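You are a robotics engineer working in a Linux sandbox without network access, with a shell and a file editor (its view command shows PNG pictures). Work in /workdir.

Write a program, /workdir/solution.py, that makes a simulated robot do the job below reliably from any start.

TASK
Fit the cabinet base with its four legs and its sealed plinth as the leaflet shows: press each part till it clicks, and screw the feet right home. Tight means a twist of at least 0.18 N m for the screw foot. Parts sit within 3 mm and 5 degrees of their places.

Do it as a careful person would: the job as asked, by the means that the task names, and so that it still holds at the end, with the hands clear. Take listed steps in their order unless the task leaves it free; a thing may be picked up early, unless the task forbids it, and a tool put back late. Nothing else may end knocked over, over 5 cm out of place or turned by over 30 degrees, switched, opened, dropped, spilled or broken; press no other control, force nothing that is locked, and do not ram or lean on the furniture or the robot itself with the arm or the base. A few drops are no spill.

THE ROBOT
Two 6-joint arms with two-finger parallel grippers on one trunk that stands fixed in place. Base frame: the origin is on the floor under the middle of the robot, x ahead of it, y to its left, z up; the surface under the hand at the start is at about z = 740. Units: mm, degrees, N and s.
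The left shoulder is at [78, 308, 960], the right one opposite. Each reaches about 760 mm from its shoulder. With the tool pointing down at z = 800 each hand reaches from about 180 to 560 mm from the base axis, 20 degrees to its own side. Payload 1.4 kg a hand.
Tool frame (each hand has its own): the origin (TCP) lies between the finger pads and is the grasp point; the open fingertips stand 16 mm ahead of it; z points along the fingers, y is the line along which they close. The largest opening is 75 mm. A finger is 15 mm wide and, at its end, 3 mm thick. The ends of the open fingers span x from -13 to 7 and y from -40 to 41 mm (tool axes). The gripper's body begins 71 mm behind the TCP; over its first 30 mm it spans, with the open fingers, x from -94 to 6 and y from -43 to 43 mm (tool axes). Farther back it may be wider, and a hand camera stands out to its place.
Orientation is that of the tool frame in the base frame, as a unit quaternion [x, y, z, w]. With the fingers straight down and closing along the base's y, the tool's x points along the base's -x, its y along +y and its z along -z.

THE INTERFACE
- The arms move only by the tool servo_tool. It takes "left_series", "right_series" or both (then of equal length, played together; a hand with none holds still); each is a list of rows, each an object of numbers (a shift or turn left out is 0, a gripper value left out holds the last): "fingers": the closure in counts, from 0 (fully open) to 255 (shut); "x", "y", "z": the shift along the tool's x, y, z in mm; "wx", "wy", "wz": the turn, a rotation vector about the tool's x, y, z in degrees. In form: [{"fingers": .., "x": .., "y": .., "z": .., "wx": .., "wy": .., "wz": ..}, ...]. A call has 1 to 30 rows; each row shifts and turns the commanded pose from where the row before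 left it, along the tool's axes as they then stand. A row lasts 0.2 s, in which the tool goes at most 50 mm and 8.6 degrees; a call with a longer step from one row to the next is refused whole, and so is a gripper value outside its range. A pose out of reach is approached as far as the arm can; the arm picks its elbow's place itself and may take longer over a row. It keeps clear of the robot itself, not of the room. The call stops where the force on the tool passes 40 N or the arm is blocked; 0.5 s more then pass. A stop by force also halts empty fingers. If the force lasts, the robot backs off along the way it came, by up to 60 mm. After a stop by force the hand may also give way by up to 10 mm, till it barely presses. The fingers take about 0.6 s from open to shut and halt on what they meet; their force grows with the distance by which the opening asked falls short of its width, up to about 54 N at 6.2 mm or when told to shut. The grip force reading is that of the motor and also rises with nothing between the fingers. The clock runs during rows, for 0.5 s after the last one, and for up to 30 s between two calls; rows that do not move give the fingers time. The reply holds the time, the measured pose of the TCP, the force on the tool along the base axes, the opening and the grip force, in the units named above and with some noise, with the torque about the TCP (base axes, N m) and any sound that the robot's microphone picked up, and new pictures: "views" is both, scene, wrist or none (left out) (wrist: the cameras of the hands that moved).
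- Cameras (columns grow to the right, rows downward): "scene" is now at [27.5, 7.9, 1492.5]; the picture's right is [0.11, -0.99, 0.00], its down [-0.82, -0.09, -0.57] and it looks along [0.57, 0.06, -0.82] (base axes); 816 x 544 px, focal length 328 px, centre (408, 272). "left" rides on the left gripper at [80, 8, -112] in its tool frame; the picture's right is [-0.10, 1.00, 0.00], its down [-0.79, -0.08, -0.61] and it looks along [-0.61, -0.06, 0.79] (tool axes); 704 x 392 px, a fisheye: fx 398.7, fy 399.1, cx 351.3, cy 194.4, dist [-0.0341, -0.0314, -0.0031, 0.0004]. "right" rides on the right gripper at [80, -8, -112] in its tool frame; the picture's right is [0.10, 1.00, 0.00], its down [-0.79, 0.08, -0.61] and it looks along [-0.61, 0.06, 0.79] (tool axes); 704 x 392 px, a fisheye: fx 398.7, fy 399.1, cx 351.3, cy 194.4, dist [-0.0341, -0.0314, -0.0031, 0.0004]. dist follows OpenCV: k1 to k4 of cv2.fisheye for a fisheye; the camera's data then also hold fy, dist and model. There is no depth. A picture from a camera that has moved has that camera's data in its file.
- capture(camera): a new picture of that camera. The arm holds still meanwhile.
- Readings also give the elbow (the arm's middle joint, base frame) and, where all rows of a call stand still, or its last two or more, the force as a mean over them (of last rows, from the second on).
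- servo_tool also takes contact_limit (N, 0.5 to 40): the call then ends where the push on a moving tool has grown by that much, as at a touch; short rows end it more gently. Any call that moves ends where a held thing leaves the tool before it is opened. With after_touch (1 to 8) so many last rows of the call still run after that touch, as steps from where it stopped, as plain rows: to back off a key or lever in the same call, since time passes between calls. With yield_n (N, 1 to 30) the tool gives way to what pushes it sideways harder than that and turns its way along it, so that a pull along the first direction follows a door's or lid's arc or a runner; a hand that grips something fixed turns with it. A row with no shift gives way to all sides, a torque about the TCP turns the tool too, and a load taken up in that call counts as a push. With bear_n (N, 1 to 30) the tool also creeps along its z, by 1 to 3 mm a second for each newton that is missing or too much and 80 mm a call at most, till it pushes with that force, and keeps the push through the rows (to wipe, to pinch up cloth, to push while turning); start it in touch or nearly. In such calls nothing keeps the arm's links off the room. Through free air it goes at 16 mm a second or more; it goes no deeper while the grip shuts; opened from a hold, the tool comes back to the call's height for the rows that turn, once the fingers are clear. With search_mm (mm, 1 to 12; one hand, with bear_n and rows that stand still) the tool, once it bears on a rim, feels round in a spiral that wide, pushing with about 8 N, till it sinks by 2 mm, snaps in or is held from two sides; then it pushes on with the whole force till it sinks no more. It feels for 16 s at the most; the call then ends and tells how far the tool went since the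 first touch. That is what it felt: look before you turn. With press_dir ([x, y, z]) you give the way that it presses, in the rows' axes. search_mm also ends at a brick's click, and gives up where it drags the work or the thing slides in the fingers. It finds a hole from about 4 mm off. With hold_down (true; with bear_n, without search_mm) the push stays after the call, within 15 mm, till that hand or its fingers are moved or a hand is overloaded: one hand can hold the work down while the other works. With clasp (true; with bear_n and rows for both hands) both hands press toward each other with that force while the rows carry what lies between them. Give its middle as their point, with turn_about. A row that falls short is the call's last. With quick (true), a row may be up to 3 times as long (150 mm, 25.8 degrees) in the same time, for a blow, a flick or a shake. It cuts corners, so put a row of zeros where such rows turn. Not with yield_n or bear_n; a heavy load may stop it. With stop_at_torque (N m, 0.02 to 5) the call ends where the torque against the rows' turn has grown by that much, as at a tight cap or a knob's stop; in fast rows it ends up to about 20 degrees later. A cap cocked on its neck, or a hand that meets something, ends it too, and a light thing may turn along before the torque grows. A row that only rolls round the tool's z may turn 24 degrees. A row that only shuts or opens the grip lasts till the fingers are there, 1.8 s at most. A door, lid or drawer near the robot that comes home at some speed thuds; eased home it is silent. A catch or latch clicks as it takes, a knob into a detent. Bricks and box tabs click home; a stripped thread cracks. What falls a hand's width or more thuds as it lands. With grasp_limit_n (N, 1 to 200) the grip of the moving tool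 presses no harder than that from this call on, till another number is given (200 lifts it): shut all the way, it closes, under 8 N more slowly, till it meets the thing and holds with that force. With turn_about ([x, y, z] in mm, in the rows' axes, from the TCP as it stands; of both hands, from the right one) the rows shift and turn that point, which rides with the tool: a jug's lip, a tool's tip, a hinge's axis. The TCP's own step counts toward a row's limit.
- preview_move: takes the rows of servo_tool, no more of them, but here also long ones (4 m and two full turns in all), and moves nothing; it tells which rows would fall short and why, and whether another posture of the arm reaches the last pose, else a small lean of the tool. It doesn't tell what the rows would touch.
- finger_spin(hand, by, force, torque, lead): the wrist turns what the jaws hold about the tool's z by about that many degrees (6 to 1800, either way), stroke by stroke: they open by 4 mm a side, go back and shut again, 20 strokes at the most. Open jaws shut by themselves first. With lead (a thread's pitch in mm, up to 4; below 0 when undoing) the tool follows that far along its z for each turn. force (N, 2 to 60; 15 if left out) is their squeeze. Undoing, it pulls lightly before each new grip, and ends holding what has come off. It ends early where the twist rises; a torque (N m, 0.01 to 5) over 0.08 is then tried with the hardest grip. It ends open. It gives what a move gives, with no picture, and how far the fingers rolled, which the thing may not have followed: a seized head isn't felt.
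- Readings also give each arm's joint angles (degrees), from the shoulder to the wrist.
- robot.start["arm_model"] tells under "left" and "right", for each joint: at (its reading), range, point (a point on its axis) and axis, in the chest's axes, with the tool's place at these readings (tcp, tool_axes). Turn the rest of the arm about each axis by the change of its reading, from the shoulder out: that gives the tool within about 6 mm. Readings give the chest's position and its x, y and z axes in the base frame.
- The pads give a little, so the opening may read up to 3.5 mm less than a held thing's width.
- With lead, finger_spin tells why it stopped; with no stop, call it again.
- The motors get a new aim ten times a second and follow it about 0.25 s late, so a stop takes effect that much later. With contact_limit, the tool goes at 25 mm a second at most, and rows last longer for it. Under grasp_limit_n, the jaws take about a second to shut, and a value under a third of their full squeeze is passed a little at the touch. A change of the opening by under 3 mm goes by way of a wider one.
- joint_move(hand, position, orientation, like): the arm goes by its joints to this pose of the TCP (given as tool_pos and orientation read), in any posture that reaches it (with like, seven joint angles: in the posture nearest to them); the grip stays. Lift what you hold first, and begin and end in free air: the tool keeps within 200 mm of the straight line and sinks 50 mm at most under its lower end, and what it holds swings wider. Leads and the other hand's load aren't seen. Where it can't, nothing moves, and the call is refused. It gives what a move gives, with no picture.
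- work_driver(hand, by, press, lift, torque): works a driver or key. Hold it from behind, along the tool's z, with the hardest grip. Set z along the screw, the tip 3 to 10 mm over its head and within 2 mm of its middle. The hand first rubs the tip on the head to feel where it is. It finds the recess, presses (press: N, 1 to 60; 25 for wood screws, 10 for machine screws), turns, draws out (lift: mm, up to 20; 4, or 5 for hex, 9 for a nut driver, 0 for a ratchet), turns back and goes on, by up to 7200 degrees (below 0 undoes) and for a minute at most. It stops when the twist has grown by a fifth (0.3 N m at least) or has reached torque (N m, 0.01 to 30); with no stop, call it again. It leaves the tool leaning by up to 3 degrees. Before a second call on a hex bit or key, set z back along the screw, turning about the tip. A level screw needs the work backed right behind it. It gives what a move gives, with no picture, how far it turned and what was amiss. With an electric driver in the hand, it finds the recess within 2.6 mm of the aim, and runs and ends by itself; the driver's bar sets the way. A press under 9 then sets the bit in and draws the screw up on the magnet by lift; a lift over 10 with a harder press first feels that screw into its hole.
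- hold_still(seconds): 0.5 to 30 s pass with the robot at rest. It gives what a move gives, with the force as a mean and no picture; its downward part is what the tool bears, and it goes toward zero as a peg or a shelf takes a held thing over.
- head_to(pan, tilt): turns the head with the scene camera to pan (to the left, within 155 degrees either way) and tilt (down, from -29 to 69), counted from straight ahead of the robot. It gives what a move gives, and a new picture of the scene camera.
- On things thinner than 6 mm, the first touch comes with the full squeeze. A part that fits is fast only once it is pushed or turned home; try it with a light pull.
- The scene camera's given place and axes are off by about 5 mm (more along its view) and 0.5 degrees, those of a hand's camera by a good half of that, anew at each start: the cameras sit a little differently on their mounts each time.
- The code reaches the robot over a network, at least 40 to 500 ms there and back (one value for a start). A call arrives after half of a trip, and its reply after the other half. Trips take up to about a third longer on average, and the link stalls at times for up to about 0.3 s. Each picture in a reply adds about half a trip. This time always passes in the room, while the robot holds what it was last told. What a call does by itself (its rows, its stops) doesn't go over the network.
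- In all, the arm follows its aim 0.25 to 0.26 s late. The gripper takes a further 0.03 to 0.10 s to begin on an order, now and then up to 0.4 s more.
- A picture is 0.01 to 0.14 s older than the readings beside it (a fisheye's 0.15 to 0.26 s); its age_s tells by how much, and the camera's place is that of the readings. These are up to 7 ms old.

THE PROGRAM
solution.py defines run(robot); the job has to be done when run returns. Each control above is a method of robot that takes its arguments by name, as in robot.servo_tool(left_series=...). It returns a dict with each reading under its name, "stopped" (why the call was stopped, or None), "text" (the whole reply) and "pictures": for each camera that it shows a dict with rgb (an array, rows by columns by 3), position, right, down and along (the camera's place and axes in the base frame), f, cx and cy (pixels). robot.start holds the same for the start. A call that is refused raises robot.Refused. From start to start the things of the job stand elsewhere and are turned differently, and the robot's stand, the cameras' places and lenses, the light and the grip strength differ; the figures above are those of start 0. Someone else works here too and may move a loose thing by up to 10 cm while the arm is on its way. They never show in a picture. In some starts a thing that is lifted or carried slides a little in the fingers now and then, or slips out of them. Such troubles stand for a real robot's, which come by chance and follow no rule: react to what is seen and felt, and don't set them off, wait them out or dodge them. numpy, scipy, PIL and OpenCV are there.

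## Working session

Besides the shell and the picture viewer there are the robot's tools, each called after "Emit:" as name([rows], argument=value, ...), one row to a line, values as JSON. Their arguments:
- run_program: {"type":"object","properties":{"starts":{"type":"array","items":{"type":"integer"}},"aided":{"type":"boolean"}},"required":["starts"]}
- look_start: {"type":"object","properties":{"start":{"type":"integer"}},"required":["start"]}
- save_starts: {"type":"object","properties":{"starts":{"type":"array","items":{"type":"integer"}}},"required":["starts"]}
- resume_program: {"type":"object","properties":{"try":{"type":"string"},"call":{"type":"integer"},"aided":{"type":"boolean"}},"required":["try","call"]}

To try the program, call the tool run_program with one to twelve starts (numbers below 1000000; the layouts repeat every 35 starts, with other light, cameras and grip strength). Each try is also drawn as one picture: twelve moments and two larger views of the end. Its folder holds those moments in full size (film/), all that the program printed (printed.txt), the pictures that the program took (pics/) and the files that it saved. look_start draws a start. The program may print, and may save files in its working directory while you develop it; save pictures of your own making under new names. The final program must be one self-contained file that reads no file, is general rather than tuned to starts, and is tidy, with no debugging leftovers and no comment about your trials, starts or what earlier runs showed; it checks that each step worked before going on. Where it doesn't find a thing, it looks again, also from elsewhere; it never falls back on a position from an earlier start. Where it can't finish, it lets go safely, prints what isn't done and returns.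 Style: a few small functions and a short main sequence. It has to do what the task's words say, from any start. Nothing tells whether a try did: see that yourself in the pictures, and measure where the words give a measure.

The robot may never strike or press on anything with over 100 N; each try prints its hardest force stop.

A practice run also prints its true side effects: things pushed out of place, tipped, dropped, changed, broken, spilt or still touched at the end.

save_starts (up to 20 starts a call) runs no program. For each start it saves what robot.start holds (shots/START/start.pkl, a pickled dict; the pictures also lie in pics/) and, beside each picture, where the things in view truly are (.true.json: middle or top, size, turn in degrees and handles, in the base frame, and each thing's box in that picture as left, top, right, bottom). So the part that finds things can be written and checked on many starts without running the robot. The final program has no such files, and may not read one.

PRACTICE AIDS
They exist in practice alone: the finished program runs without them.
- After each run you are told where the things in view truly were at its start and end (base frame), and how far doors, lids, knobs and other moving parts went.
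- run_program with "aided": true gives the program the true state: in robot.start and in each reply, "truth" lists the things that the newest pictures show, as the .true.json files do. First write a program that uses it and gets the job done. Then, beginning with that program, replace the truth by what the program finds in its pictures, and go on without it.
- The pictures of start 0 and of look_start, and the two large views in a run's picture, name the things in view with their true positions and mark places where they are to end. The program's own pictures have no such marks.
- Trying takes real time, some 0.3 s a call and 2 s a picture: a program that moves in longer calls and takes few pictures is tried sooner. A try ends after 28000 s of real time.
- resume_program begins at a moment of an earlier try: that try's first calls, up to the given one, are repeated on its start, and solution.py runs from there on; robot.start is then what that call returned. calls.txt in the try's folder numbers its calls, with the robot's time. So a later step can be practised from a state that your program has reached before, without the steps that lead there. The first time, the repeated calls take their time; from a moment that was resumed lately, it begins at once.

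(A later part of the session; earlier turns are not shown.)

```bash
cd /workdir; wc -l src/*.py; cat src/a_geometry.py src/d_arm.py
```

```text
    92 src/a_geometry.py
   147 src/b_shapes.py
   202 src/c_views.py
   235 src/d_arm.py
   160 src/e_bench.py
   119 src/f_calibrate.py
   373 src/g_survey.py
   267 src/h_grasp.py
   177 src/i_insert.py
   106 src/j_screw.py
    71 src/k_plinth.py
   192 src/l_main.py
  2141 total
"""Fits a cabinet base with four legs, two plinth clips, the plinth board and its sealing strip.

Every thing is found by matching a simple solid model of it to the edges in a picture.  The base
panel doubles as the target on which the arms and cameras are calibrated.  Parts are pressed home
by loading the arm's soft joints.  Units are mm, degrees and N; a pose is a 4 x 4 matrix.
"""
from contextlib import suppress
from copy import copy
from dataclasses import dataclass
from functools import cache, lru_cache
from itertools import permutations, product

import cv2
import numpy as np
from numpy.linalg import inv, norm, solve
from scipy.spatial import KDTree
from scipy.spatial.transform import Rotation

X, Y, Z = np.eye(3)
TABLE = 740.0


class Setback(Exception):
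    """A step did not work out; it may be tried again."""


# ---------------------------------------------------------------- geometry

def unit(v):
    return v / (norm(v, axis=-1, keepdims=True) + 1e-12)


def pose(axes, origin):
    T = np.eye(4)
    T[:3, :3], T[:3, 3] = axes, origin
    return T


def shift(v):
    return pose(np.eye(3), v)


def turn(v):
    """The pose turned by a rotation vector."""
    return pose(cv2.Rodrigues(np.radians(np.asarray(v, float)))[0], 0)


def twist(v):
    """The pose for six numbers: a rotation vector, then a shift."""
    return shift(v[3:6]) @ turn(v[:3])


def untwist(T):
    return np.r_[Rotation.from_matrix(T[:3, :3]).as_rotvec(degrees=True), T[:3, 3]]


def carry(T, points):
    return np.asarray(points) @ T[:3, :3].T + T[:3, 3]


def aligned(origin, z, y):
    """The pose with this z axis whose y axis is nearest to the given one."""
    x = unit(np.cross(y, z))
    return pose(np.c_[x, np.cross(unit(z), x), unit(z)], origin)


def level(T, height):
    """The upright pose at this height that is nearest to T."""
    return aligned([*T[:2, 3], height], Z, T[:3, 1])


def downward(yaw, pitch=0):
    """A tool that points down, its camera facing along yaw, pitched that way by some degrees."""
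    return turn(Z * yaw) @ turn(Y * (180 - pitch))


def heading(v):
    return np.degrees(np.arctan2(v[1], v[0]))


def tilt(T):
    return np.degrees(np.arccos(np.clip(T[2, 2], -1, 1)))


def apart(A, B):
    return norm(A[:3, 3] - B[:3, 3])


def wrapped(angle):
    return (angle + 180) % 360 - 180


# ---------------------------------------------------------------- one arm

JOINTS = [0, 1, 3, 4, 5, 6]                           # where the six joints are in the readings
UPRIGHT = np.array([0, 0, 90, 0, 90, 0])              # the readings from which angles count here
LINKS = np.array([(20, 0, 0), (0, 0, 264), (245, 0, 60), (74, 0, 0), (0, 0, 0)], float)
FLANGE = twist([0, 90, 0, 166.3, 0, -44])
STIFFNESS = np.radians([80, 80, 80, 11, 10, 10]) * 1000   # N mm a degree
SLACK = np.array([0.28, 0.7, 0.55, 0.42, 0.45, 0.42])     # lag from friction
BACKLASH = np.array([0.17, 0.05, 0, 0.02, 0.055, 0.065])
SAG = np.array([0, 0.18, 0, 0.5, 1.1, 0])                 # for each 100 mm of the hand's lever
FINGER = np.array([(16, -7, 2.5), (3, -16, 4.8), (-10, -25, 7), (-28, -40, 14),
                   (-50, -70, 23), (-62, -94, 24)])   # sections: z, x of the back edge, thickness
OPEN = 75.0
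PINCH = np.array([0, 0, 9.0])    # the point of the tool that is laid on a gripped thing


def finger_corners(side, opening, sections):
    return np.array([(x, side * (opening / 2 + y), z) for z, back, thick in sections
                     for x in np.linspace(6, back, 2 + int(-back // 12)) for y in (0, thick)])


@cache
def hand_balls(opening):
    """Balls (x, y, z, radius) that stand for the hand, in its tool frame."""
    fingers = np.vstack([finger_corners(side, opening, FINGER) for side in (-1, 1)])
    body = [(x, y, -82, 20) for x in (-12, -44, -76) for y in (-28, 0, 28)]
    return np.vstack([np.c_[fingers, np.zeros(len(fingers))], body,
                      [(-44, 0, -125, 34), (20, 0, -125, 14), (50, 0, -125, 14), (90, 0, -124, 27)]])


def rows_between(A, B):
    step = untwist(inv(A) @ B)
    count = int(max(norm(step[:3]) / 8.4, norm(step[3:]) / 48)) + 1
    marks = [twist(step * k / count) for k in range(count + 1)]
    return [dict(zip(("wx", "wy", "wz", "x", "y", "z"), untwist(inv(a) @ b).tolist()))
            for a, b in zip(marks, marks[1:])]


class Arm:
    """One arm: its calibrated kinematics, its camera, and moves that allow for joint friction."""

    def __init__(self, robot, side):
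        self.robot, self.side = robot, side
        self.outward = 1 if side == "left" else -1
        self.base = np.array([60, 300 * self.outward, 960.0])
        self.signs = np.array([-self.outward, 1, 1, 1, self.outward, -self.outward])
        ranges = np.array(robot.start["arm_model"][side]["range"])[JOINTS]
        self.limits = np.sort((ranges.T - UPRIGHT) * self.signs, 0)
        self.errors = np.zeros((4, 6))  # the joints' offsets and sags, twists of the base and the camera
        self.lean, self.play = np.zeros(6), np.zeros(6)   # taken-up friction and backlash
        self.held, self.grip, self.span = None, None, 0   # the thing in the hand, its pose there, its width
        self.source, self.clicks = None, 0                # where that thing was taken from; its clicks
        self.watching = False   # whether it stands ready to look at the other hand's work
        self.read(robot.start)
        self.aim = self.q.copy()
        self.mount = inv(self.frames(self.q)[-1]) @ View(robot.start["pictures"][side]).T

    # kinematics

    def frames(self, q):
        T, frames = np.eye(4), []
        for link, axis, angle in zip([self.base, *LINKS], (Z, Y, Y, Y, Z, X), q):
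            T = T @ pose(cv2.Rodrigues(axis * np.radians(angle))[0], link)
            frames.append(T)
        return np.array(frames + [T @ FLANGE])

    def jacobian(self, q, point=(0, 0, 0)):
        """How a point of the tool (mm) and the tool's turn follow each joint, per radian."""
        frames = self.frames(q)
        axes = frames[range(6), :3, [2, 1, 1, 1, 2, 0]]
        return np.c_[np.cross(axes, carry(frames[-1], point) - frames[:6, :3, 3]), axes].T

    def sag(self, angles):
        return -(SAG + self.errors[1]) * self.jacobian(angles, (-35, 0, -100))[2] / 100

    def true_frames(self, q):
        angles = q + self.errors[0]
        mounting = shift(self.base) @ twist(self.errors[2]) @ shift(-self.base)
        return mounting @ self.frames(angles + self.sag(angles))

    def tool_at(self, q):
        return self.true_frames(q)[-1]

    def camera_at(self, q):
        return self.tool_at(q) @ twist(self.errors[3]) @ self.mount

    @property
    def tool(self):
        return self.tool_at(self.q + self.play)

    def joints_for(self, T, margin=0.0):
        """The joint angles for a tool pose, or None where it is out of reach."""
        flange = inv(shift(self.base) @ twist(self.errors[2])) @ T @ inv(FLANGE)
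        wrist = flange[:3, 3]
        plane = turn(Z * heading(wrist))[:3, :3].T
        wrist, (ahead, across, _) = plane @ wrist, (plane @ flange[:3, :3]).T
        pitch, yaw = np.degrees([np.arctan2(-ahead[2], ahead[0]), np.arcsin(ahead[1] * 0.999999)])
        pitch = wrapped(pitch - 45) + 45
        across = (turn(Y * pitch) @ turn(Z * yaw))[:3, :3].T @ across
        span = wrist - LINKS[0] - turn(Y * pitch)[:3, :3] @ LINKS[3]
        upper, fore, length = norm(LINKS[1]), norm(LINKS[2]), norm(span)
        if not 100 < length < upper + fore - 1 - 2.5 * margin:
            return None
        rise = heading(span[::2])
        lift = np.degrees(np.arccos((upper ** 2 + length ** 2 - fore ** 2) / (2 * upper * length)))
        droop = np.degrees(np.arccos((fore ** 2 + length ** 2 - upper ** 2) / (2 * fore * length)))
        shoulder, forearm = 90 - rise - lift, droop - rise + heading(LINKS[2, ::2])
        angles = np.array([-heading(plane[:, 0]), shoulder, forearm - shoulder, pitch - forearm,
                           yaw, heading(across[1:])])
        q = angles - self.errors[0] - self.sag(angles)
        return q if ((q > self.limits[0] + margin) & (q < self.limits[1] - margin)).all() else None

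    def reach(self, T):
        q = self.joints_for(T)
        if q is None:
            raise Setback(f"out of the {self.side} arm's reach")
        return q

    def line(self, A, B, step=10.0, margin=0.0):
        """The joint angles along a straight move of the tool, or None."""
        way = untwist(inv(A) @ B)
        count = int(max(norm(way[3:]), 3 * norm(way[:3])) / step) + 1
        path = [self.joints_for(A @ twist(way * (k + 1) / count), margin) for k in range(count)]
        return None if any(q is None for q in path) else path

    def balls(self, q, opening):
        frames = self.true_frames(q)
        hand, (elbow, wrist, knuckle) = hand_balls(round(opening)), frames[2:5, :3, 3]
        links = np.vstack([np.linspace(elbow, wrist, 5), knuckle, knuckle + 40 * frames[4, :3, 2]])
        return np.vstack([np.c_[carry(frames[-1], hand[:, :3]), hand[:, 3]], np.c_[links, [42] * 7]])

    # talking to the robot

    def read(self, reply):
        q = (np.array(reply[self.side + "_joint angles"])[JOINTS] - UPRIGHT) * self.signs
        slope = np.radians(self.jacobian(q)[:3])
        miss = reply[self.side + "_tool_pos"] - self.frames(q)[-1, :3, 3]
        self.q = q + slope.T @ solve(slope @ slope.T + 12 * np.eye(3), miss)
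        self.width = reply[self.side + "_grip_width"]
        self.force = np.array(reply.get(self.side + "_mean force", reply[self.side + "_force"]))
        self.torque = np.array(reply[self.side + "_torque"])
        self.clicks += any(sound in reply["text"] for sound in ("snap", "click")) - ("pop" in reply["text"])

    def send(self, aims, opening=None, rest=1, **options):
        """Leads the command through these joint angles, one to a row."""
        poses = [self.frames(aim)[-1] for aim in [self.aim, *aims]]
        rows = [row for A, B in zip(poses, poses[1:]) for row in rows_between(A, B)]
        rows += [{"x": 0.0} for _ in range(rest)]
        if opening is not None:
            rows[0]["fingers"] = round(255 * (1 - min(opening, OPEN) / OPEN))
        for aim in aims:
            lean = self.lean + aim - self.aim
            self.aim, self.lean = aim, np.clip(lean, -SLACK, SLACK)
            self.play = np.clip(self.play - (lean - self.lean), -BACKLASH, BACKLASH)
        for first in range(0, len(rows), 30):
            reply = self.robot.servo_tool(**{self.side + "_series": rows[first:first + 30]}, **options)
            self.read(reply)
            if reply["stopped"]:
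                self.aim, self.lean = self.q.copy(), np.zeros(6)
                return reply["stopped"]
        return None

    def lead_for(self, q, point, force, torque=(0, 0, 0)):
        """How far the command has to lead for a point of the tool to exert a force and torque (N mm)."""
        return self.jacobian(q, point).T @ np.r_[force, torque] / STIFFNESS

    def burden(self, q):
        return self.lead_for(q, self.grip[:3, 3], self.held.shape.weight * Z) if self.held else np.zeros(6)

    def follow(self, path, opening=None, load=None, **options):
        """Moves through these joint angles, each joint led by as much as friction holds it back.
        A load is a further lead that builds up against a contact; a move without one ends in
        free air, and so tells how far the robot's command has drifted."""
        aims, lean, last = [], self.lean, self.q + self.play
        for q in path:
            lean = np.clip(lean + SLACK * (q - last) / 0.1, -SLACK, SLACK)
            aims.append(q + (0 if load is None else load) + self.burden(q) + lean * (1 + BACKLASH / SLACK))
            last = q
        stopped = self.send(aims, opening, **options)
        if stopped and "stop_at_torque" not in options:
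            raise Setback(f"the {self.side} arm was {stopped}")
        if load is None:
            self.aim = self.aim + 0.6 * np.clip(self.q + self.play - last, -1.5, 1.5)
        return stopped

    def move(self, T, step=10.0, opening=None, load=None):
        """Moves the tool straight to a pose, by a step (mm) a row."""
        path = self.line(self.tool, T, step)
        if path is None:
            raise Setback(f"out of the {self.side} arm's reach")
        self.follow(path, opening, load)

    def settle(self, T, within=2.0):
        for _ in range(3):
            if apart(T, self.tool) > within and norm(self.force) < 8:
                self.move(T)

    def hop(self, T):
        """Lifts the tool and lowers it straight to a pose.  Every joint comes in from one side,
        so that friction acts alike in each hop."""
        end = self.reach(T)
        way = 3 * (end - self.reach(shift(-5 * Z) @ T))
        detour = np.where(way < -0.02, -1, 1) * np.maximum(2 * SLACK - 0.75 * abs(way), 0)
        shares = np.linspace(1, 0, 9)[:, None]
        self.follow([end + way / 2, *(end + shares * way + np.maximum(shares - 0.25, 0) / 0.75 * detour)])

    def relax(self):
        self.send(list(np.linspace(self.aim, self.q, 3)[1:]))
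        self.lean = np.zeros(6)

    def set_fingers(self, opening, **options):
        self.send([], opening, rest=2, **options)

    def look(self):
        view = View(self.robot.capture(camera=self.side)["pictures"][self.side])
        view.q = self.q + self.play
        return self.register(view, self.width)

    def hide_in(self, view):
        """Masks this arm in another camera's view."""
        balls = self.balls(self.q, self.width)
        corners = balls[:, None, :3] + balls[:, None, 3:] * np.vstack([np.eye(3), -np.eye(3)])
        for piece in (corners[:-20], corners[-20:-7], corners[-7:]):
            view.hide(piece.reshape(-1, 3), 3)
        return view

    def register(self, view, opening, margin=3):
        """Gives a view its calibrated pose and masks the hand in it."""
        view.T, view.tool = self.camera_at(view.q), self.tool_at(view.q)
        for side, k in product((-1, 1), range(len(FINGER) - 1)):
            view.hide(carry(view.tool, finger_corners(side, opening, FINGER[k:k + 2])), margin)
        view.hide(carry(view.tool, list(product((6, -94), (-62, 0, 62), (-61, -100)))), margin)
        return view
```

```bash
cd /workdir; cat src/b_shapes.py src/e_bench.py
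```

```text
# ---------------------------------------------------------------- solid models
# An edge sample is a row of point, tangent, outward direction and polarity
# (+1: brighter outside, -1: darker outside, 0: either).

def line_edge(a, b, outward, step, polarity=0):
    a, b = np.array(a, float), np.array(b, float)
    n = max(1, round(norm(b - a) / step))
    points = a + np.outer((np.arange(n) + 0.5) / n, b - a)
    return np.c_[points, np.tile(np.r_[unit(b - a), unit(np.array(outward)), polarity], (n, 1))]


def circle_edge(centre, radius, outward, upward, step, polarity=0):
    angles = np.linspace(0, 2 * np.pi, max(12, round(2 * np.pi * radius / step)), endpoint=False)
    radial = np.c_[np.cos(angles), np.sin(angles), 0 * angles]
    return np.c_[centre + radius * radial, np.cross(Z, radial),
                 unit(outward * radial + upward * Z), 0 * angles + polarity]


def polygon_edge(corners, step, polarity):
    corners = np.array(corners, float)
    return np.vstack([line_edge(a, b, (a + b) / 2 - corners.mean(0), step, polarity)
                      for a, b in zip(corners, np.roll(corners, 1, 0))])


def box_edges(box, step):
    limits = np.reshape(box, (3, 2))
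    middle, half = limits.mean(1), np.diff(limits)[:, 0] / 2
    edges = []
    for out in map(np.array, product((-1, 0, 1), repeat=3)):
        if abs(out).sum() == 2:
            at, along = middle + half * out, half * (out == 0)
            edges.append(line_edge(at - along, at + along, out, max(step, norm(along) / 18)))
    return np.vstack(edges)


class Shape:
    """A solid of rings (r0, r1, z0, z1, bevel of the top rim) about z and boxes (x0, x1, y0, y1, z0, z1)."""

    def __init__(self, name, rings=(), boxes=(), outline=1, step=3.0, rounding=0.0, marks=None, weight=0.3):
        self.name, self.rings, self.boxes = name, rings, boxes
        self.outline, self.step, self.marks, self.weight = outline, step, marks, weight
        pieces = [(box_edges(box, step), rounding) for box in boxes]
        for r0, r1, *ends, bevel in rings:
            pieces += [(circle_edge(z * Z, r, out, up, step), rounding + bevel * (out + up == 2))
                       for r, out in ((r0, -1), (r1, 1)) if r for z, up in zip(ends, (-1, 1))]
        rims = self.true_edges(np.vstack([np.c_[edge, [radius] * len(edge)] for edge, radius in pieces]))
        self.rims, self.points, self.rounding = rims[:, :10], rims[:, :3], rims[:, 10:]
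        self.bottom, self.top = self.points[:, 2].min(), self.points[:, 2].max()
        self.radius = norm(self.points, axis=1).max()

    def true_edges(self, edges):
        """Drops the seams between pieces, and makes creases sharp and point into the open."""
        out, side = edges[:, 6:9], np.cross(edges[:, 3:6], edges[:, 6:9])
        ways = np.array([out, side, -side])
        free = self.distance(edges[:, :3] + 0.3 * ways) > 0
        edges[:, 6:9] = (ways * free[..., None]).sum(0)
        edges[:, 10] *= free.all(0)
        return edges[free.sum(0) % 2 == 1]

    def distance(self, points):
        """Roughly how far the points lie outside the solid (below zero: inside)."""
        x, y, z = np.moveaxis(points, -1, 0)
        r, most = np.hypot(x, y), np.maximum.reduce
        parts = [most([(r0 or -99) - r, r - r1, z0 - z, z - z1]) for r0, r1, z0, z1, _ in self.rings]
        parts += [most([x0 - x, x - x1, y0 - y, y - y1, z0 - z, z - z1])
                  for x0, x1, y0, y1, z0, z1 in self.boxes]
        return np.minimum.reduce(parts)

    def blocks(self, starts, directions, reach=75.0, step=2.0):
        lengths = np.arange(1, reach, step, dtype=np.float32)[:, None, None]
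        return self.distance(np.float32(starts) + lengths * np.float32(directions)).min(0) < 0

    def edges(self, eye):
        """The edge samples that can be seen from a point."""
        if self.marks is not None:
            return self.marks
        edges = [np.c_[self.rims, self.rounding]]
        for (_, r, z0, z1, bevel), side in product(self.rings, (-1, 1)):
            if norm(eye[:2]) > r + 1:
                angle = np.arctan2(eye[1], eye[0]) + side * np.arccos(r / norm(eye[:2]))
                out = np.array([np.cos(angle), np.sin(angle), 0])
                flank = line_edge(r * out + z0 * Z, r * out + (z1 - bevel) * Z, out, self.step)
                edges.append(np.c_[flank, np.zeros(len(flank))])
        edges = np.vstack(edges)
        edges = edges[~self.blocks(edges[:, :3] + 0.4 * edges[:, 6:9], unit(eye - edges[:, :3]))]
        out, radius, sight = edges[:, 6:9], edges[:, 10:], unit(eye - edges[:, :3])
        normal = unit(np.cross(edges[:, 3:6], sight))
        share = (normal * out).sum(1, keepdims=True)
        normal, contour = normal * np.sign(share), abs(share[:, 0]) > 0.7
        edges[:, 9] = self.outline * (contour & ~self.blocks(edges[:, :3] + normal, -sight))
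        edges[:, :3] += radius * (np.where(contour[:, None], normal, out) - 1.41 * out)
        apart_from_contours = (sight @ sight[contour].T).max(1, initial=0) < np.cos(0.011)
        return edges[contour | apart_from_contours & (radius[:, 0] < 1.1), :10]


def knurled(shape, lobes, depth):
    """Makes a shape's widest rims wavy."""
    radii = norm(shape.points[:, :2], axis=1)
    for edge in (shape.rims[k] for k in np.flatnonzero(radii > radii.max() - 0.1)):
        radial, phase = unit(edge[:3] * [1, 1, 0]), lobes * np.arctan2(edge[1], edge[0])
        edge[:3] += depth * np.cos(phase) * radial
        edge[3:6] -= depth * lobes / radii.max() * np.sin(phase) * radial
    return shape


def rectangle(x, y0, y1):
    return [(-x, y0, 0), (x, y0, 0), (x, y1, 0), (-x, y1, 0)]


# The panel's frame lies on its top face, with y towards the blue (plinth) edge.
HOLES = [np.array([x, y, 0.0]) for y in (45, -100) for x in (-115, 115)]
PANEL = Shape("base panel", boxes=[(-160, 160, -140, 140, -18, 0)], marks=np.vstack(
    [polygon_edge(rectangle(160, -140, 140), 7, -1), polygon_edge(rectangle(150, 115, 133), 7, 1)]
    + [circle_edge(hole, 7.4, 1, 0, 3, 1) for hole in HOLES]))
SOCKET = Shape("leg socket", [(0, 7, -17.5, -6.5, 0), (0, 27.75, -6.5, -4.1, 0), (14.1, 19.4, -4.2, 16.5, 1.7)], step=2)
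TUBE = Shape("leg tube", [(0, 13.75, -38.6, -21.2, 0), (0, 18.85, -21.3, -17.1, 0), (10.05, 15.87, -17.2, 38.3, 1.3)],
             outline=0, step=2)
FOOT = knurled(Shape("screw foot", [(0, 5, -19, -17.4, 0), (0, 9.2, -17.4, 4.4, 0), (0, 25.3, 4.4, 19, 0)],
                     step=2, rounding=1), 16, 0.4)
CLIP = Shape("plinth clip", [(16.2, 19.75, -8, 8, 0)],
             [(-14.1, 14.1, 17, 29.4, -8, 8), (-14.1, 14.1, 33.9, 37.2, -8, 8),
              (-14.1, -10.85, 14, 36, -8, 8), (10.85, 14.1, 14, 36, -8, 8)], outline=0, step=2.5, rounding=0.35)
BOARD = Shape("plinth board", outline=0, step=2.5, weight=3, boxes=[(-160, 160, -8, 8, -46, 46)] + [
    (x - half, x + half, *rest) for x in (-115, 115) for half, *rest in
    [(13, -9.5, -8, 2, 34), (10, -15, -9, 2, 9), (10, -18, -15, -15, 9)]])
STRIP = Shape("sealing strip", outline=0, step=1.5, boxes=[(-162, 162, -10, 10, -8, 2.2), (-160, 160, -0.6, 0.6, 2, 7.4)])
TRAY = Shape("tray", boxes=[(-160, 160, -80, 80, -25, 0)], outline=0, step=10)
LEAFLET = Shape("leaflet", boxes=[(-215, 215, -3, 40, 0, 320)], step=40)
STAND = Shape("robot's stand", boxes=[(-200, 170, -405, 405, 780, 865)], step=40)
BODY = Shape("robot's body", step=40, boxes=[(-70, 70, -70, 70, 865, 1500)] + [
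    (-20, 130, y - 70, y + 70, 865, 1040) for y in (-300, 300)])


@dataclass(eq=False)
class Thing:
    shape: Shape
    T: np.ndarray
    seat: np.ndarray = None   # once it has been put in: the pose in the panel's frame at which it is home
    home: bool = False
    clicks: int = 0           # more than 0 once it has been heard to snap in
    turned: int = 0           # how far a foot has been screwed in

    @property
    def at(self):
        return self.T[:3, 3]


# ---------------------------------------------------------------- the bench: keeping clear

READY = np.array([0, 0, 15, 65, 0, 0.0])    # a posture with the hand high above the bench
STRETCHED = np.array([-180, -180, -55, -180, -70, -180])   # no route goes below these joint angles
CHANCE = np.random.default_rng(0)


class Bench:
    """The arms and what is known of the things around them."""

    def __init__(self, robot):
        self.robot = robot
        self.arms = [Arm(robot, "left"), Arm(robot, "right")]
        self.things = [Thing(STAND, np.eye(4))]
        self.panel = None
        self.table, self.bare = None, None    # the table's corners, and the points of it that lie bare
        self.scene_error = np.eye(4)
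        self.lost_at = TABLE * Z + 400 * X    # where a thing was last missed
        self.searched = False                 # whether it has been looked for since

    def other(self, arm):
        return self.arms[arm is self.arms[0]]

    def all(self, *shapes):
        return [thing for thing in self.things if thing.shape in shapes]

    def around(self, thing):
        """The other things that may hide some of this one."""
        return [other for other in self.things
                if other is not thing and apart(other.T, thing.T) < other.shape.radius + thing.shape.radius + 100]

    def lose(self, thing):
        self.things.remove(thing)
        self.lost_at, self.searched = thing.at, False
        return Setback(f"the {thing.shape.name} is not where it was")

    def clearance(self, balls, ignore=()):
        """For each set of balls, the gap to the table and to the things on it."""
        balls = np.array(balls)
        gaps = np.minimum(balls[..., 2] - TABLE, BODY.distance(balls[..., :3])) - balls[..., 3]
        for thing in self.things:
            if thing in ignore or any(thing is arm.held for arm in self.arms):
                continue
            near = norm(balls[..., :3] - thing.at, axis=-1) < thing.shape.radius + 70
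            if near.any():
                gap = thing.shape.distance(carry(inv(thing.T), balls[near][:, :3])) - balls[near][:, 3]
                gaps[near] = np.minimum(gaps[near], gap)
        return gaps.min(-1)

    def move_panel(self, T):
        change = T @ inv(self.panel.T)
        for thing in self.things:
            if thing.seat is not None:
                thing.T = change @ thing.T

    def scene(self):
        view = View(self.robot.capture(camera="scene")["pictures"]["scene"])
        view.T = view.T @ self.scene_error
        for arm in self.arms:
            arm.hide_in(view)
        view.hide(STAND.points, 4)
        return view


def gap_between(some, others):
    return (norm(some[..., None, :3] - others[:, :3], axis=-1) - some[..., 3:] - others[:, 3]).min((-1, -2))


def loaded_balls(arm, q, opening):
    """The arm's balls, with those of the thing that it holds."""
    balls = arm.balls(q, opening)
    if arm.held is None:
        return balls
    points = arm.held.shape.points
    points = carry(arm.tool_at(q) @ arm.grip, points[::max(3, len(points) // 150)])
    return np.vstack([balls, np.c_[points, np.full(len(points), 2)]])


def joint_path(start, goal, step):
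    count = int(np.max(abs(goal - start) * [1.4, 1.4, 1, 0.8, 0.7, 0.6]) / step) + 2
    share = np.arange(1, count + 1) / count
    return list(start + np.outer(share - np.sin(2 * np.pi * share) / 9, goal - start))


def ways_up(arm, q):
    """This posture and some above it."""
    T = arm.tool_at(q)
    inward = unit((arm.base - T[:3, 3]) * [1, 1, 0])
    raised = [arm.joints_for(shift(up * Z + back * inward) @ T, 1)
              for up, back in ((50, 0), (50, 30), (110, 0), (110, 50), (160, 100))]
    ready = [np.r_[q[0], READY[1:5], q[5]], np.r_[q[0], -20, 25, 50, 0, q[5]]]
    return [q] + [posture for posture in raised if posture is not None] + ready


def ways_round(arm, start, goal):
    """Some random postures on the first half of a way."""
    postures = start + np.outer(CHANCE.uniform(0, 0.6, 10), goal - start) + CHANCE.normal(0, 14, (10, 6))
    return list(np.clip(postures - [0, 10, 0, 0, 0, 0], np.maximum(arm.limits[0] + 4, STRETCHED), arm.limits[1] - 4))


def route(bench, arm, goal, opening):
    """A short route by way of two postures that keeps clear of everything."""
    other = bench.other(arm)
    other_balls = loaded_balls(other, other.q, other.width)[::-2]

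    def gaps(path):
        balls = np.array([loaded_balls(arm, q, opening) for q in path])
        return np.minimum(bench.clearance(balls), gap_between(balls[:, ::-2], other_balls))

    def wanted_gap(q):
        T = arm.tool_at(q)
        return min(18, *(gap - 3 + apart(T, end) / 9 for end, gap in ends))

    def clear(a, b):
        path = joint_path(a, b, 3)
        return all((gaps(part) > [wanted_gap(q) for q in part]).all() for part in (path[::-5], path))

    ends = list(zip((arm.tool_at(arm.q), arm.tool_at(goal)), gaps([arm.q, goal])))
    exits, entries, new_exits, new_entries = [], [], ways_up(arm, arm.q), ways_up(arm, goal)
    for _ in range(12):
        new_exits = [q for q in new_exits if len(exits) < 12 and clear(arm.q, q)]
        new_entries = [q for q in new_entries if len(entries) < 20 and clear(goal, q)]
        entries += new_entries
        routes = [[arm.q, a, b, goal] for a, b in [*product(new_exits, entries), *product(exits, new_entries)]]
        for stops in sorted(routes, key=lambda stops: norm(np.diff(stops, axis=0), axis=1).sum()):
            if clear(*stops[1:3]):
                return stops
        exits += new_exits
        new_exits, new_entries = ways_round(arm, arm.q, goal), ways_round(arm, goal, arm.q)
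    raise Setback(f"no clear route for the {arm.side} arm")


def travel(bench, arm, goal, opening=None):
    """Takes the arm through free air to these joint angles."""
    stops = route(bench, arm, goal, max(arm.width, opening or 0))
    step, arm.watching = 4.5 if arm.held else 7, False
    arm.follow([q for a, b in zip(stops, stops[1:]) if a is not b for q in joint_path(a, b, step)], opening)


def park(bench, arm):
    goal = READY + [75 * arm.outward, 0, 0, 0, 0, 0]
    if abs(goal - arm.q).max() > 5:
        travel(bench, arm, goal)


def vantages(bench, arm, point, distances, gap=30, leans=(-25, 0, 25)):
    """Postures in free air from which the hand's camera looks at a point."""
    other = bench.other(arm)
    other_balls, postures = loaded_balls(other, other.q, other.width), []
    other_balls = np.vstack([other_balls, other_balls - [0, 0, 40, 0]])   # it may have to go down to its work
    for yaw, pitch, lean, distance in product(range(-150, 151, 30), (-15, 5, 25), leans, distances):
        T = shift(point) @ downward(yaw, pitch) @ turn(X * lean)
        q = arm.joints_for(T @ shift(distance * np.array([0.42, 0, -0.9]) - arm.mount[:3, 3]), 6)
        if q is not None and arm.tool_at(q)[2, 3] > TABLE + 125:
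            balls = arm.balls(q, OPEN)
            if min(bench.clearance(balls), gap_between(balls, other_balls)) > gap:
                postures.append(q)
    return postures
```

```bash
cd /workdir; cat src/g_survey.py
```

```text
# ---------------------------------------------------------------- finding the large things

def best_boxes(plan, height, length, width, count):
    """The poses of the level rectangles of a plan view that stand out most from all round them."""
    plan, long, wide, best = cv2.pyrDown(np.float32(plan)), round(length / CELL / 2), round(width / CELL / 2), []
    for angle in np.arange(0, 180, 1.5):
        warp = cv2.getRotationMatrix2D((225, 106), angle, 1) + [[0, 0, 25], [0, 0, 144]]
        turned = cv2.warpAffine(plan, warp, (500, 500), borderMode=cv2.BORDER_REPLICATE)
        sides, ends = cv2.blur(turned, (long, 3)), cv2.blur(turned, (3, wide))
        score = (cv2.blur(turned, (long, wide | 1))
                 - np.maximum(*(np.roll(sides, way * (wide // 2 + 3), 0) for way in (-1, 1))) * 0.8
                 - sum(np.roll(ends, way * (long // 2 + 2), 1) for way in (-1, 1)) * 0.1)
        for _ in range(count):
            _, top, _, at = cv2.minMaxLoc(score)
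            best.append((-top, angle, plan_points(2 * cv2.invertAffineTransform(warp) @ [*at, 1], height)))
            cv2.circle(score, at, 35, -1, -1)
    poses = []
    for _, angle, centre in sorted(best, key=lambda box: box[0]):
        if all(norm(centre - T[:3, 3]) > width + 30 for T in poses):
            poses.append(shift(centre) @ turn(Z * (90 - angle)))
    return poses[:count]


def opened(mask, size):
    return cv2.morphologyEx(np.uint8(mask), cv2.MORPH_OPEN, np.ones((size, size)))


def grey_map(bench, view):
    """How much each pixel has the colour of the grey parts (0 to 1)."""
    warmth, brightness = view.tones(bench.bare)
    return (np.clip((-0.04 - warmth) / 0.05, 0, 1) * (warmth > -0.35) * (brightness < 1.3)).astype(np.float32)


def overview(bench):
    """A scene picture of the table's top alone, with the arms out of the way."""
    for arm in bench.arms:
        park(bench, arm)
    scene = bench.scene()
    warmth, brightness = scene.tones(bench.panel.at + disc(100, 4) * [2, 7, 0])
    plain = plan_view(scene, np.float32((abs(cv2.blur(warmth, (3, 3))) < 0.04) & (brightness > 0.6)), TABLE) > 0.5
    cells = patches(opened(plan_view(scene, warmth, TABLE) > 0, 5) | opened(plain, 9), 5000)
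    points = [plan_points(patch, TABLE) for patch in cells]
    points = np.vstack([patch for patch in points if norm(patch.mean(0) - bench.panel.at) < 650])
    (x0, y0, _), (x1, y1, _) = np.percentile(points, (0.2, 99.5), axis=0)
    bench.table = np.array([(x0, y0, TABLE), (x0, y1, TABLE), (x1, y1, TABLE), (x1, y0, TABLE)])
    scene.free *= cv2.fillConvexPoly(0 * scene.free, np.int32(scene.project(bench.table)), 1)
    bare = plan_points(CELLS, TABLE)[::5, ::5][plain[::5, ::5]]
    bench.bare = bare[scene.sees(bare)]
    return scene


def find_furnishings(bench, scene):
    """Finds the two trays and the leaflet, which the hands have to keep off."""
    warmth, brightness = scene.tones(bench.bare)
    from_panel = PANEL.distance(carry(inv(bench.panel.T), plan_points(CELLS, TABLE)))
    brown = np.clip((warmth - 0.02) / 0.06, 0, 1) + 0.6 * grey_map(bench, scene) * (brightness < 0.95) * scene.free
    trays = best_boxes(plan_view(scene, brown, TABLE + 25) * (from_panel < 260), TABLE + 25, 320, 160, 2)
    bench.things += [Thing(TRAY, fit([scene], TRAY, T, (0.1, 0.1, 3, 9, 9, 0.1), (4, 3, 2)).T) for T in trays]
    paper = plan_view(scene, scene.free * (warmth < -0.08) * (brightness > 1), TABLE) * (from_panel > 25)
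    for cells in patches(cv2.blur(paper, (7, 7)) > 0.45, 3000):
        points = plan_points(cells, TABLE)
        a, b = (points[np.argmin(points @ [1, side, 0])] for side in (-0.6, 0.6))
        if norm(a - b) > 300:
            bench.things.append(Thing(LEAFLET, aligned((a + b) / 2, Z, np.cross(a - b, Z))))


def unexplained(view, things):
    """A mask of the pixels that show none of these things."""
    rest = copy(view)
    rest.free = np.ones_like(view.free)
    for thing in things:
        rest.hide(carry(thing.T, thing.shape.points), 1)
    return rest.free


def find_long(bench, scene, shape):
    """Where the scene picture has the board, by its pale top edge, or the grey strip."""
    warmth, brightness = scene.tones(bench.bare)
    if shape is STRIP:
        feature, height, size = grey_map(bench, scene) * (brightness > 0.35), 8, (324, 20)
    else:
        feature, height, size = np.clip(brightness - 6 * warmth - 1, 0, 0.7) * (brightness > 1), 96, (320, 16)
    known = [thing for thing in bench.things if thing.home] + bench.all(LEAFLET) * (shape is STRIP)
    feature = np.where(scene.free, feature * unexplained(scene, known), feature.max())
    T = best_boxes(plan_view(scene, feature, TABLE + height), TABLE + height, *size, 1)[0]
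    return T @ shift(-46 * Z * (shape is BOARD))


# ---------------------------------------------------------------- finding the parts

WANTED = {SOCKET: 4, TUBE: 4, CLIP: 2, FOOT: 4, BOARD: 1, STRIP: 1}
SPINS = [turn(Z * angle) for angle in range(0, 360, 15)]
LEANS = [turn(Z * 137.5 * k) @ turn(Y * np.degrees(np.arccos(1 - k / 40))) for k in range(81)]


def dark_map(bench, view):
    return grey_map(bench, view) * np.clip((0.85 - view.tones(bench.bare)[1]) / 0.2, 0, 1)


def cream_map(bench, view):
    """The pixels of narrow pale things, as the clips are."""
    warmth, brightness = view.tones(bench.bare)
    size = int(18 * view.focal[0] / (view.T[2, 3] - TABLE))
    around = cv2.morphologyEx(brightness, cv2.MORPH_OPEN, np.ones((size, size)))
    return cv2.dilate(np.float32((warmth < -0.01) & (brightness > np.maximum(around + 0.3, 1.05))), None)


LEGS = [SOCKET, TUBE, FOOT]
COLOURS = {SOCKET: dark_map, TUBE: dark_map, FOOT: dark_map, CLIP: cream_map}


def spots(bench, views, colour, least, unseen=0.3):
    """The places where the pictures show a colour that no known thing explains, the clearest first.
    What no picture shows counts as having the colour to some degree."""
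    cells = plan_points(CELLS[::3, ::3], TABLE + 28)
    on_table = ((cells > bench.table[0]) & (cells < bench.table[2] - 40))[..., :2].all(2)
    handy = np.clip((950 - np.min([norm(cells - arm.base, axis=2) for arm in bench.arms], 0)) / 330, 0, 1)
    handy *= on_table & (bench.clearance(np.dstack([cells, 0 * handy])[:, :, None], bench.all(TRAY)) > 5)
    screens = [thing for thing in bench.things if thing.shape not in (TRAY, colour is dark_map and PANEL)]
    total, weight = 0.01 * unseen, 0.01
    for view in views:
        pixels, eye = view.project(cells), view.T[:3, 3]
        clear = on_table & view.sees(cells) & (unit(eye - cells)[..., 2] > 0.5)
        clear[clear] = unscreened(eye, view.on_level(pixels[clear], TABLE), screens)
        total, weight = total + clear * sample(colour(bench, view), pixels), weight + clear
    plan, found = cv2.blur(handy * total / weight, (5, 5)), []
    while plan.max() > least:
        at = cv2.minMaxLoc(plan)[3]
        found.append(cells[at[::-1]])
        cv2.circle(plan, at, 8, 0, -1)
    return found


def look_over(bench, arm, points):
    """Hand pictures in which each of the points shows from near by, from two directions."""
    points, screens = np.reshape(points, (-1, 3)), bench.all(BOARD, LEAFLET, STAND, TUBE)
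    postures = [q for point in points for q in vantages(bench, arm, point, (210, 270, 340))]
    if not postures:
        return []
    blank, sights, merits, views = arm.look(), [], [], []
    blank.free = cv2.erode(blank.free, np.ones((75, 75)))
    for q in postures:
        blank.T = arm.camera_at(q)
        sight = blank.T[:3, 3] - points
        clear = np.mean([unscreened(blank.T[:3, 3], points - down * Z, screens) for down in (0, 22)], 0) ** 2
        sights.append(unit(sight))
        merits.append(clear * blank.sees(points) * np.clip((420 - norm(sight, axis=1)) / 200, 0, CHANCE.uniform(0.7, 1)))
    sights, merits, wanted = np.array(sights), np.array(merits), np.full(len(points), 1.4)
    while (merits @ wanted).any():
        k = np.argmax(merits @ wanted / (150 + norm(postures - arm.q, axis=1)))
        try:
            travel(bench, arm, postures[k], OPEN)
            views.append(arm.look())
            wanted = np.maximum(wanted - np.maximum(merits[k], 0.4) * (merits[k] > 0), 0)
            merits[((sights * sights[k]).sum(2) > np.cos(np.radians(28))) & (merits[k] > 0)] = 0
        except Setback:
            merits[k] = 0
    print('looked', arm.side, len(points), len(postures), len(views), wanted)  #DBG
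    park(bench, arm)
    return views


def views_of(views, point, screens, count):
    """The views that show the surroundings of a point best."""
    def merit(view):
        around, eye = point + disc(20, 10), view.T[:3, 3]
        return np.mean(view.sees(around) & unscreened(eye, around, screens)) ** 2 / norm(eye - point)

    return [view for view in sorted(views, key=merit)[-count:] if merit(view) > 1 / 700]


def standing(shape, T, point):
    """The pose with these axes that rests on the level of a point."""
    return pose(T[:3, :3], point - (shape.points @ T[2, :3]).min() * Z)


def tint(bench, views, colour, screens):
    """Gives each view a map: 1 where it shows a colour, -1 where not, 0 where a known part is in the way."""
    parts = [thing for thing in screens if thing.shape in WANTED]
    for view in views:
        view.colour = (2 * colour(bench, view) - 1) * view.free * unexplained(view, parts)


def coverage(view, points, moves):
    """For each move of a solid's points: how much more of its outline is filled with the colour than not."""
    bins = np.int32(view.project(points) * norm(points.mean(0) - view.T[:3, 3]) / view.focal[0] / 4) @ [1, 1000]
    points = points[np.unique(bins, return_index=True)[1]]
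    return sample(view.colour, view.project(points @ moves[:, :3, :3].swapaxes(1, 2) + moves[:, None, :3, 3])).sum(1)


def guesses(views, shape, stances, moves, screens, count=1):
    """The likeliest poses of a shape, by colour and by edges, among some stances with small moves."""
    grid = CHANCE.uniform(shape.points.min(0), shape.points.max(0), (15000, 3))
    bulk, found = grid[shape.distance(grid) < 0], []
    fillings = [sum(coverage(view, carry(T, bulk), moves) for view in views) / 100 for T in stances]
    for filled, T in sorted(zip(fillings, stances), key=lambda pair: pair[0].max())[-30:]:
        best = moves[np.argsort(-filled)[:40]]
        found += [(score + filled.max(), T) for score, T in likeliest(views, shape, T, best, 3, count, screens)]
    return [T for _, T in sorted(found, key=lambda guess: -guess[0])[:6]]


def agree(views, shape, T, screens):
    """Fits a pose to views that are a little out of register: to each by itself, and then to the fits."""
    lean, scatter = 8 if shape in LEGS else 0.5, np.diag([0.4, 0.4, 0.4, 2, 2, 2]) ** 2
    for reaches in (7, 5, 3), (4, 3, 2):
        starts = [slide(view, shape, T, 2 * reaches[0], 2, screens)[1] for view in views]
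        fits = [fit([view], shape, start, (lean, lean, 8, 6, 6, 6), reaches, screens, T) for view, start in zip(views, starts)]
        weights = [inv(inv(found.information) + scatter) * (found.support + 0.01) ** 2 for found in fits]
        T = T @ twist(solve(sum(weights), sum(weight @ untwist(inv(T) @ found.T) for weight, found in zip(weights, fits))))
    return T


def borne_out(views, shape, poses, screens):
    """The best fit of some poses to several views, and its support."""
    best = 0, None
    for k, T in enumerate(poses):
        if k == 0 or 0.05 * k + 0.18 < best[0] < 0.7:
            T = agree(views, shape, T, screens)
            supports = [fit([view], shape, slide(view, shape, T, 7, 1.5, screens)[1], (1, 1, 1, 2, 2, 2), (4, 2), screens).support
                        for view in views]
            seen, whole = ([len(seen_edges(view, shape, T, some)) for view in views] for some in (screens, ()))
            support = np.dot(supports, seen) / max(sum(seen), 0.7 * sum(whole), 180)
            best = (support, Thing(shape, T)) if support > best[0] else best
    return best


def identify(bench, views, point, shapes, stances):
    """The support for the part that the nearest views show at a point, and that part."""
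    screens = bench.around(Thing(TUBE, shift(point)))
    tall = [thing for thing in screens if thing.shape not in (TRAY, PANEL)]
    views, found = views_of(views, point, screens, 3), [(0, None)]
    identify.views = views  #DBG
    moves = np.array([shift(step + up * Z) for step in disc(32, 4) for up in range(0, 25, 6)])
    tint(bench, views, COLOURS[shapes[0]], screens)
    for shape in shapes * (len(views) > 1):
        poses = [standing(shape, stance, np.r_[point[:2], TABLE]) for stance in stances]
        found.append(borne_out(views, shape, guesses(views, shape, poses, moves, tall, 1 + 5 // len(poses)), screens))
    return max(found, key=lambda item: item[0])


def ends_of(thing):
    return [carry(thing.T, (x, 0, thing.shape.top + 22)) for x in (-150, 150)]


def hooks_shown(views, T, screens):
    """How much darker than the board's face the views are where a pose has the plates of its hooks."""
    plates, score = np.array(list(product((-121, -109, 109, 121), (-10,), (14, 21, 28)))), 0
    for view in views:
        seen, eye = slide(view, BOARD, T, 5, 1.5, screens)[1], view.T[:3, 3]
        hooks, face = carry(seen, plates), carry(seen, plates * [0.7, 1, 1])
        dark, pale = (sample(view.rgb, view.project(points)).sum(1) + 1 for points in (hooks, face))
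        clear = view.sees(hooks) & view.sees(face) & unscreened(eye, hooks, screens) & unscreened(eye, face, screens)
        score += clear * np.maximum(unit(hooks - eye) @ T[:3, 1], 0) @ np.clip(0.75 - dark / pale, -0.25, 0.25)
    return score


def refine_long(bench, scene, views, thing):
    """Fits the board or the strip to near views of its ends; forgets it where they do not show it."""
    bench.things.remove(thing)
    views = list({view: 0 for end in ends_of(thing) for view in views_of(views, end, bench.things, 2)})
    moves = [twist([0, 0, *move]) for move in product((-2, -1, 0, 1, 2), range(-44, 45, 4), range(-12, 13, 3), (0,))]
    moves = thing.T @ moves @ inv(thing.T)
    if len(views) < 2:
        return
    if thing.shape is STRIP:
        tint(bench, views, grey_map, bench.things)
        sight = scene.T[:3, 3] - thing.at
        on_tray = shift(25 * sight / sight[2]) @ thing.T
        poses = guesses(views, STRIP, [thing.T, on_tray], moves, bench.things, 5)
    else:
        poses = [[T for _, T in likeliest(views, BOARD, thing.T @ way, moves, 3, 3)] for way in SPINS[::12]]
        print('hooks', [round(hooks_shown([scene, *views], some[0], bench.things), 2) for some in poses])  #DBG
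        poses = max(poses, key=lambda some: hooks_shown([scene, *views], some[0], bench.things))
    support, found = borne_out(views, thing.shape, poses, bench.things)
    print('long', thing.shape.name, round(support, 2), found and untwist(found.T)); refine_long.views = views  #DBG
    if support > 0.3:
        bench.things.append(resting(bench, found))


def resting(bench, thing):
    """Lifts a thing that seems to lie in the table or, with what is too wide for the holes, in a tray."""
    points = thing.shape.points
    wide = carry(thing.T, points[norm(points[:, :2], axis=1) > 17])
    depths = [-TRAY.distance(carry(inv(tray.T), wide)).min() - tilt(thing.T) / 2.5
              for tray in bench.all(TRAY) if tilt(thing.T) < 10]
    return Thing(thing.shape, shift(max(0, TABLE - carry(thing.T, points)[:, 2].min() - 0.5, *depths) * Z) @ thing.T)


def lacking(bench, shape):
    return WANTED[shape] - sum(thing.shape is shape for thing in bench.things)


def name_parts(bench, scene, views, points, enough):
    """Adds the small parts that the views show near these points, the upright and clear ones first."""
    for kinds, stances, least in (LEGS, SPINS[:1], 0.62), ([CLIP], SPINS, 0.55), (LEGS, SPINS[:1], 0.58), (LEGS, LEANS, enough):
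        def vacant(point, room):
            return all(norm(thing.at - point) > room for thing in bench.things if thing.shape.rings)

        shapes = [shape for shape in kinds if lacking(bench, shape)]
        places = [point for point in (shapes and spots(bench, [scene, *views], COLOURS[shapes[0]], 0.33))
                  if vacant(point, 38) and norm(points - point, axis=1).min() < 55]
        found = [identify(bench, views, point, shapes, stances)
                 for point in places[:4 + sum(lacking(bench, shape) for shape in shapes)]]
        for support, thing in sorted(found, key=lambda item: -item[0]):
            if thing: print('part', thing.shape.name, round(support, 2), thing.at, round(tilt(thing.T)), support > least)  #DBG
            if support > least and lacking(bench, thing.shape) and vacant(thing.at, 25):
                bench.things.append(resting(bench, thing))


def suspects(bench, views, least, unseen):
    colours = {colour: 0 for shape, colour in COLOURS.items() if lacking(bench, shape)}
    return [point for colour in colours for point in spots(bench, views, colour, least, unseen)]


def search(bench, scene, views, points, enough):
    """Adds near views of some points, and of the long parts if they are lacking; notes what these show."""
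    long = [Thing(shape, find_long(bench, scene, shape)) for shape in (BOARD, STRIP) if lacking(bench, shape)]
    bench.things += long
    points = [end for thing in long for end in ends_of(thing)] + points()
    for arm in bench.arms:
        views += look_over(bench, arm, [point for point in points if point[1] * arm.outward > 0])
    for thing in long:
        refine_long(bench, scene, views, thing)
    if points:
        name_parts(bench, scene, views, np.array(points), enough)


def survey(bench):
    """Looks for the parts whose places are not known, in likely places first and then in hidden ones."""
    scene, views = overview(bench), []
    search(bench, scene, views, lambda: suspects(bench, [scene], 0.55, 0.3), 0.57)
    search(bench, scene, views, lambda: suspects(bench, [scene], 0.36, 0.3), 0.49)
    hidden = sorted(suspects(bench, [scene, *views], 0.33, 1), key=lambda point: norm(point - bench.lost_at))
    for k in range(0, len(hidden), 12):
        if any(lacking(bench, shape) for shape in COLOURS):
            search(bench, scene, views, lambda: hidden[k:k + 12], 0.43)


def missing(bench, scene):
    """The loose parts that a scene picture ought to show and does not."""
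    def gone(thing):
        points = carry(thing.T, 0.7 * thing.shape.points)
        return (scene.sees(points).all() and sample(COLOURS[thing.shape](bench, scene), scene.project(points)).mean() < 0.2
                and unscreened(scene.T[:3, 3], points, bench.around(thing)).mean() > 0.6)

    return [thing for thing in bench.all(*COLOURS) if thing.seat is None and gone(thing)]


def panel_moved(bench, scene):
    """The panel's pose in a scene picture, if that is not where it is thought to be."""
    poses = [level(T, TABLE + 18) for T in (bench.panel.T, find_panel(scene)) if T is not None]
    seen = best_fit(fit([scene], PANEL, T, (0.3, 0.3, 2, 3, 3, 1), (3, 2), bench.all(BOARD, *LEGS)) for T in poses)
    moved = seen.support > 0.55 and abs(carry(seen.T, HOLES) - carry(bench.panel.T, HOLES)).max() > 5
    if moved: print('panel moved', seen.support, untwist(inv(bench.panel.T) @ seen.T))  #DBG
    return [seen.T] if moved else []


def take_stock(bench, shape):
    """Checks that the panel and the loose parts are where they were, and finds those that are not.
    What seems amiss while the arms are in the way is looked at again without them."""
    scene = bench.scene()
    if panel_moved(bench, scene) or missing(bench, scene):
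        scene = overview(bench)
        for T in panel_moved(bench, scene):
            bench.move_panel(T)
        for thing in missing(bench, scene):
            print('gone', thing.shape.name, thing.at)  #DBG
            bench.lose(thing)
    if not bench.searched or all(thing.home for thing in bench.all(shape)):
        survey(bench)
        bench.searched = True
```

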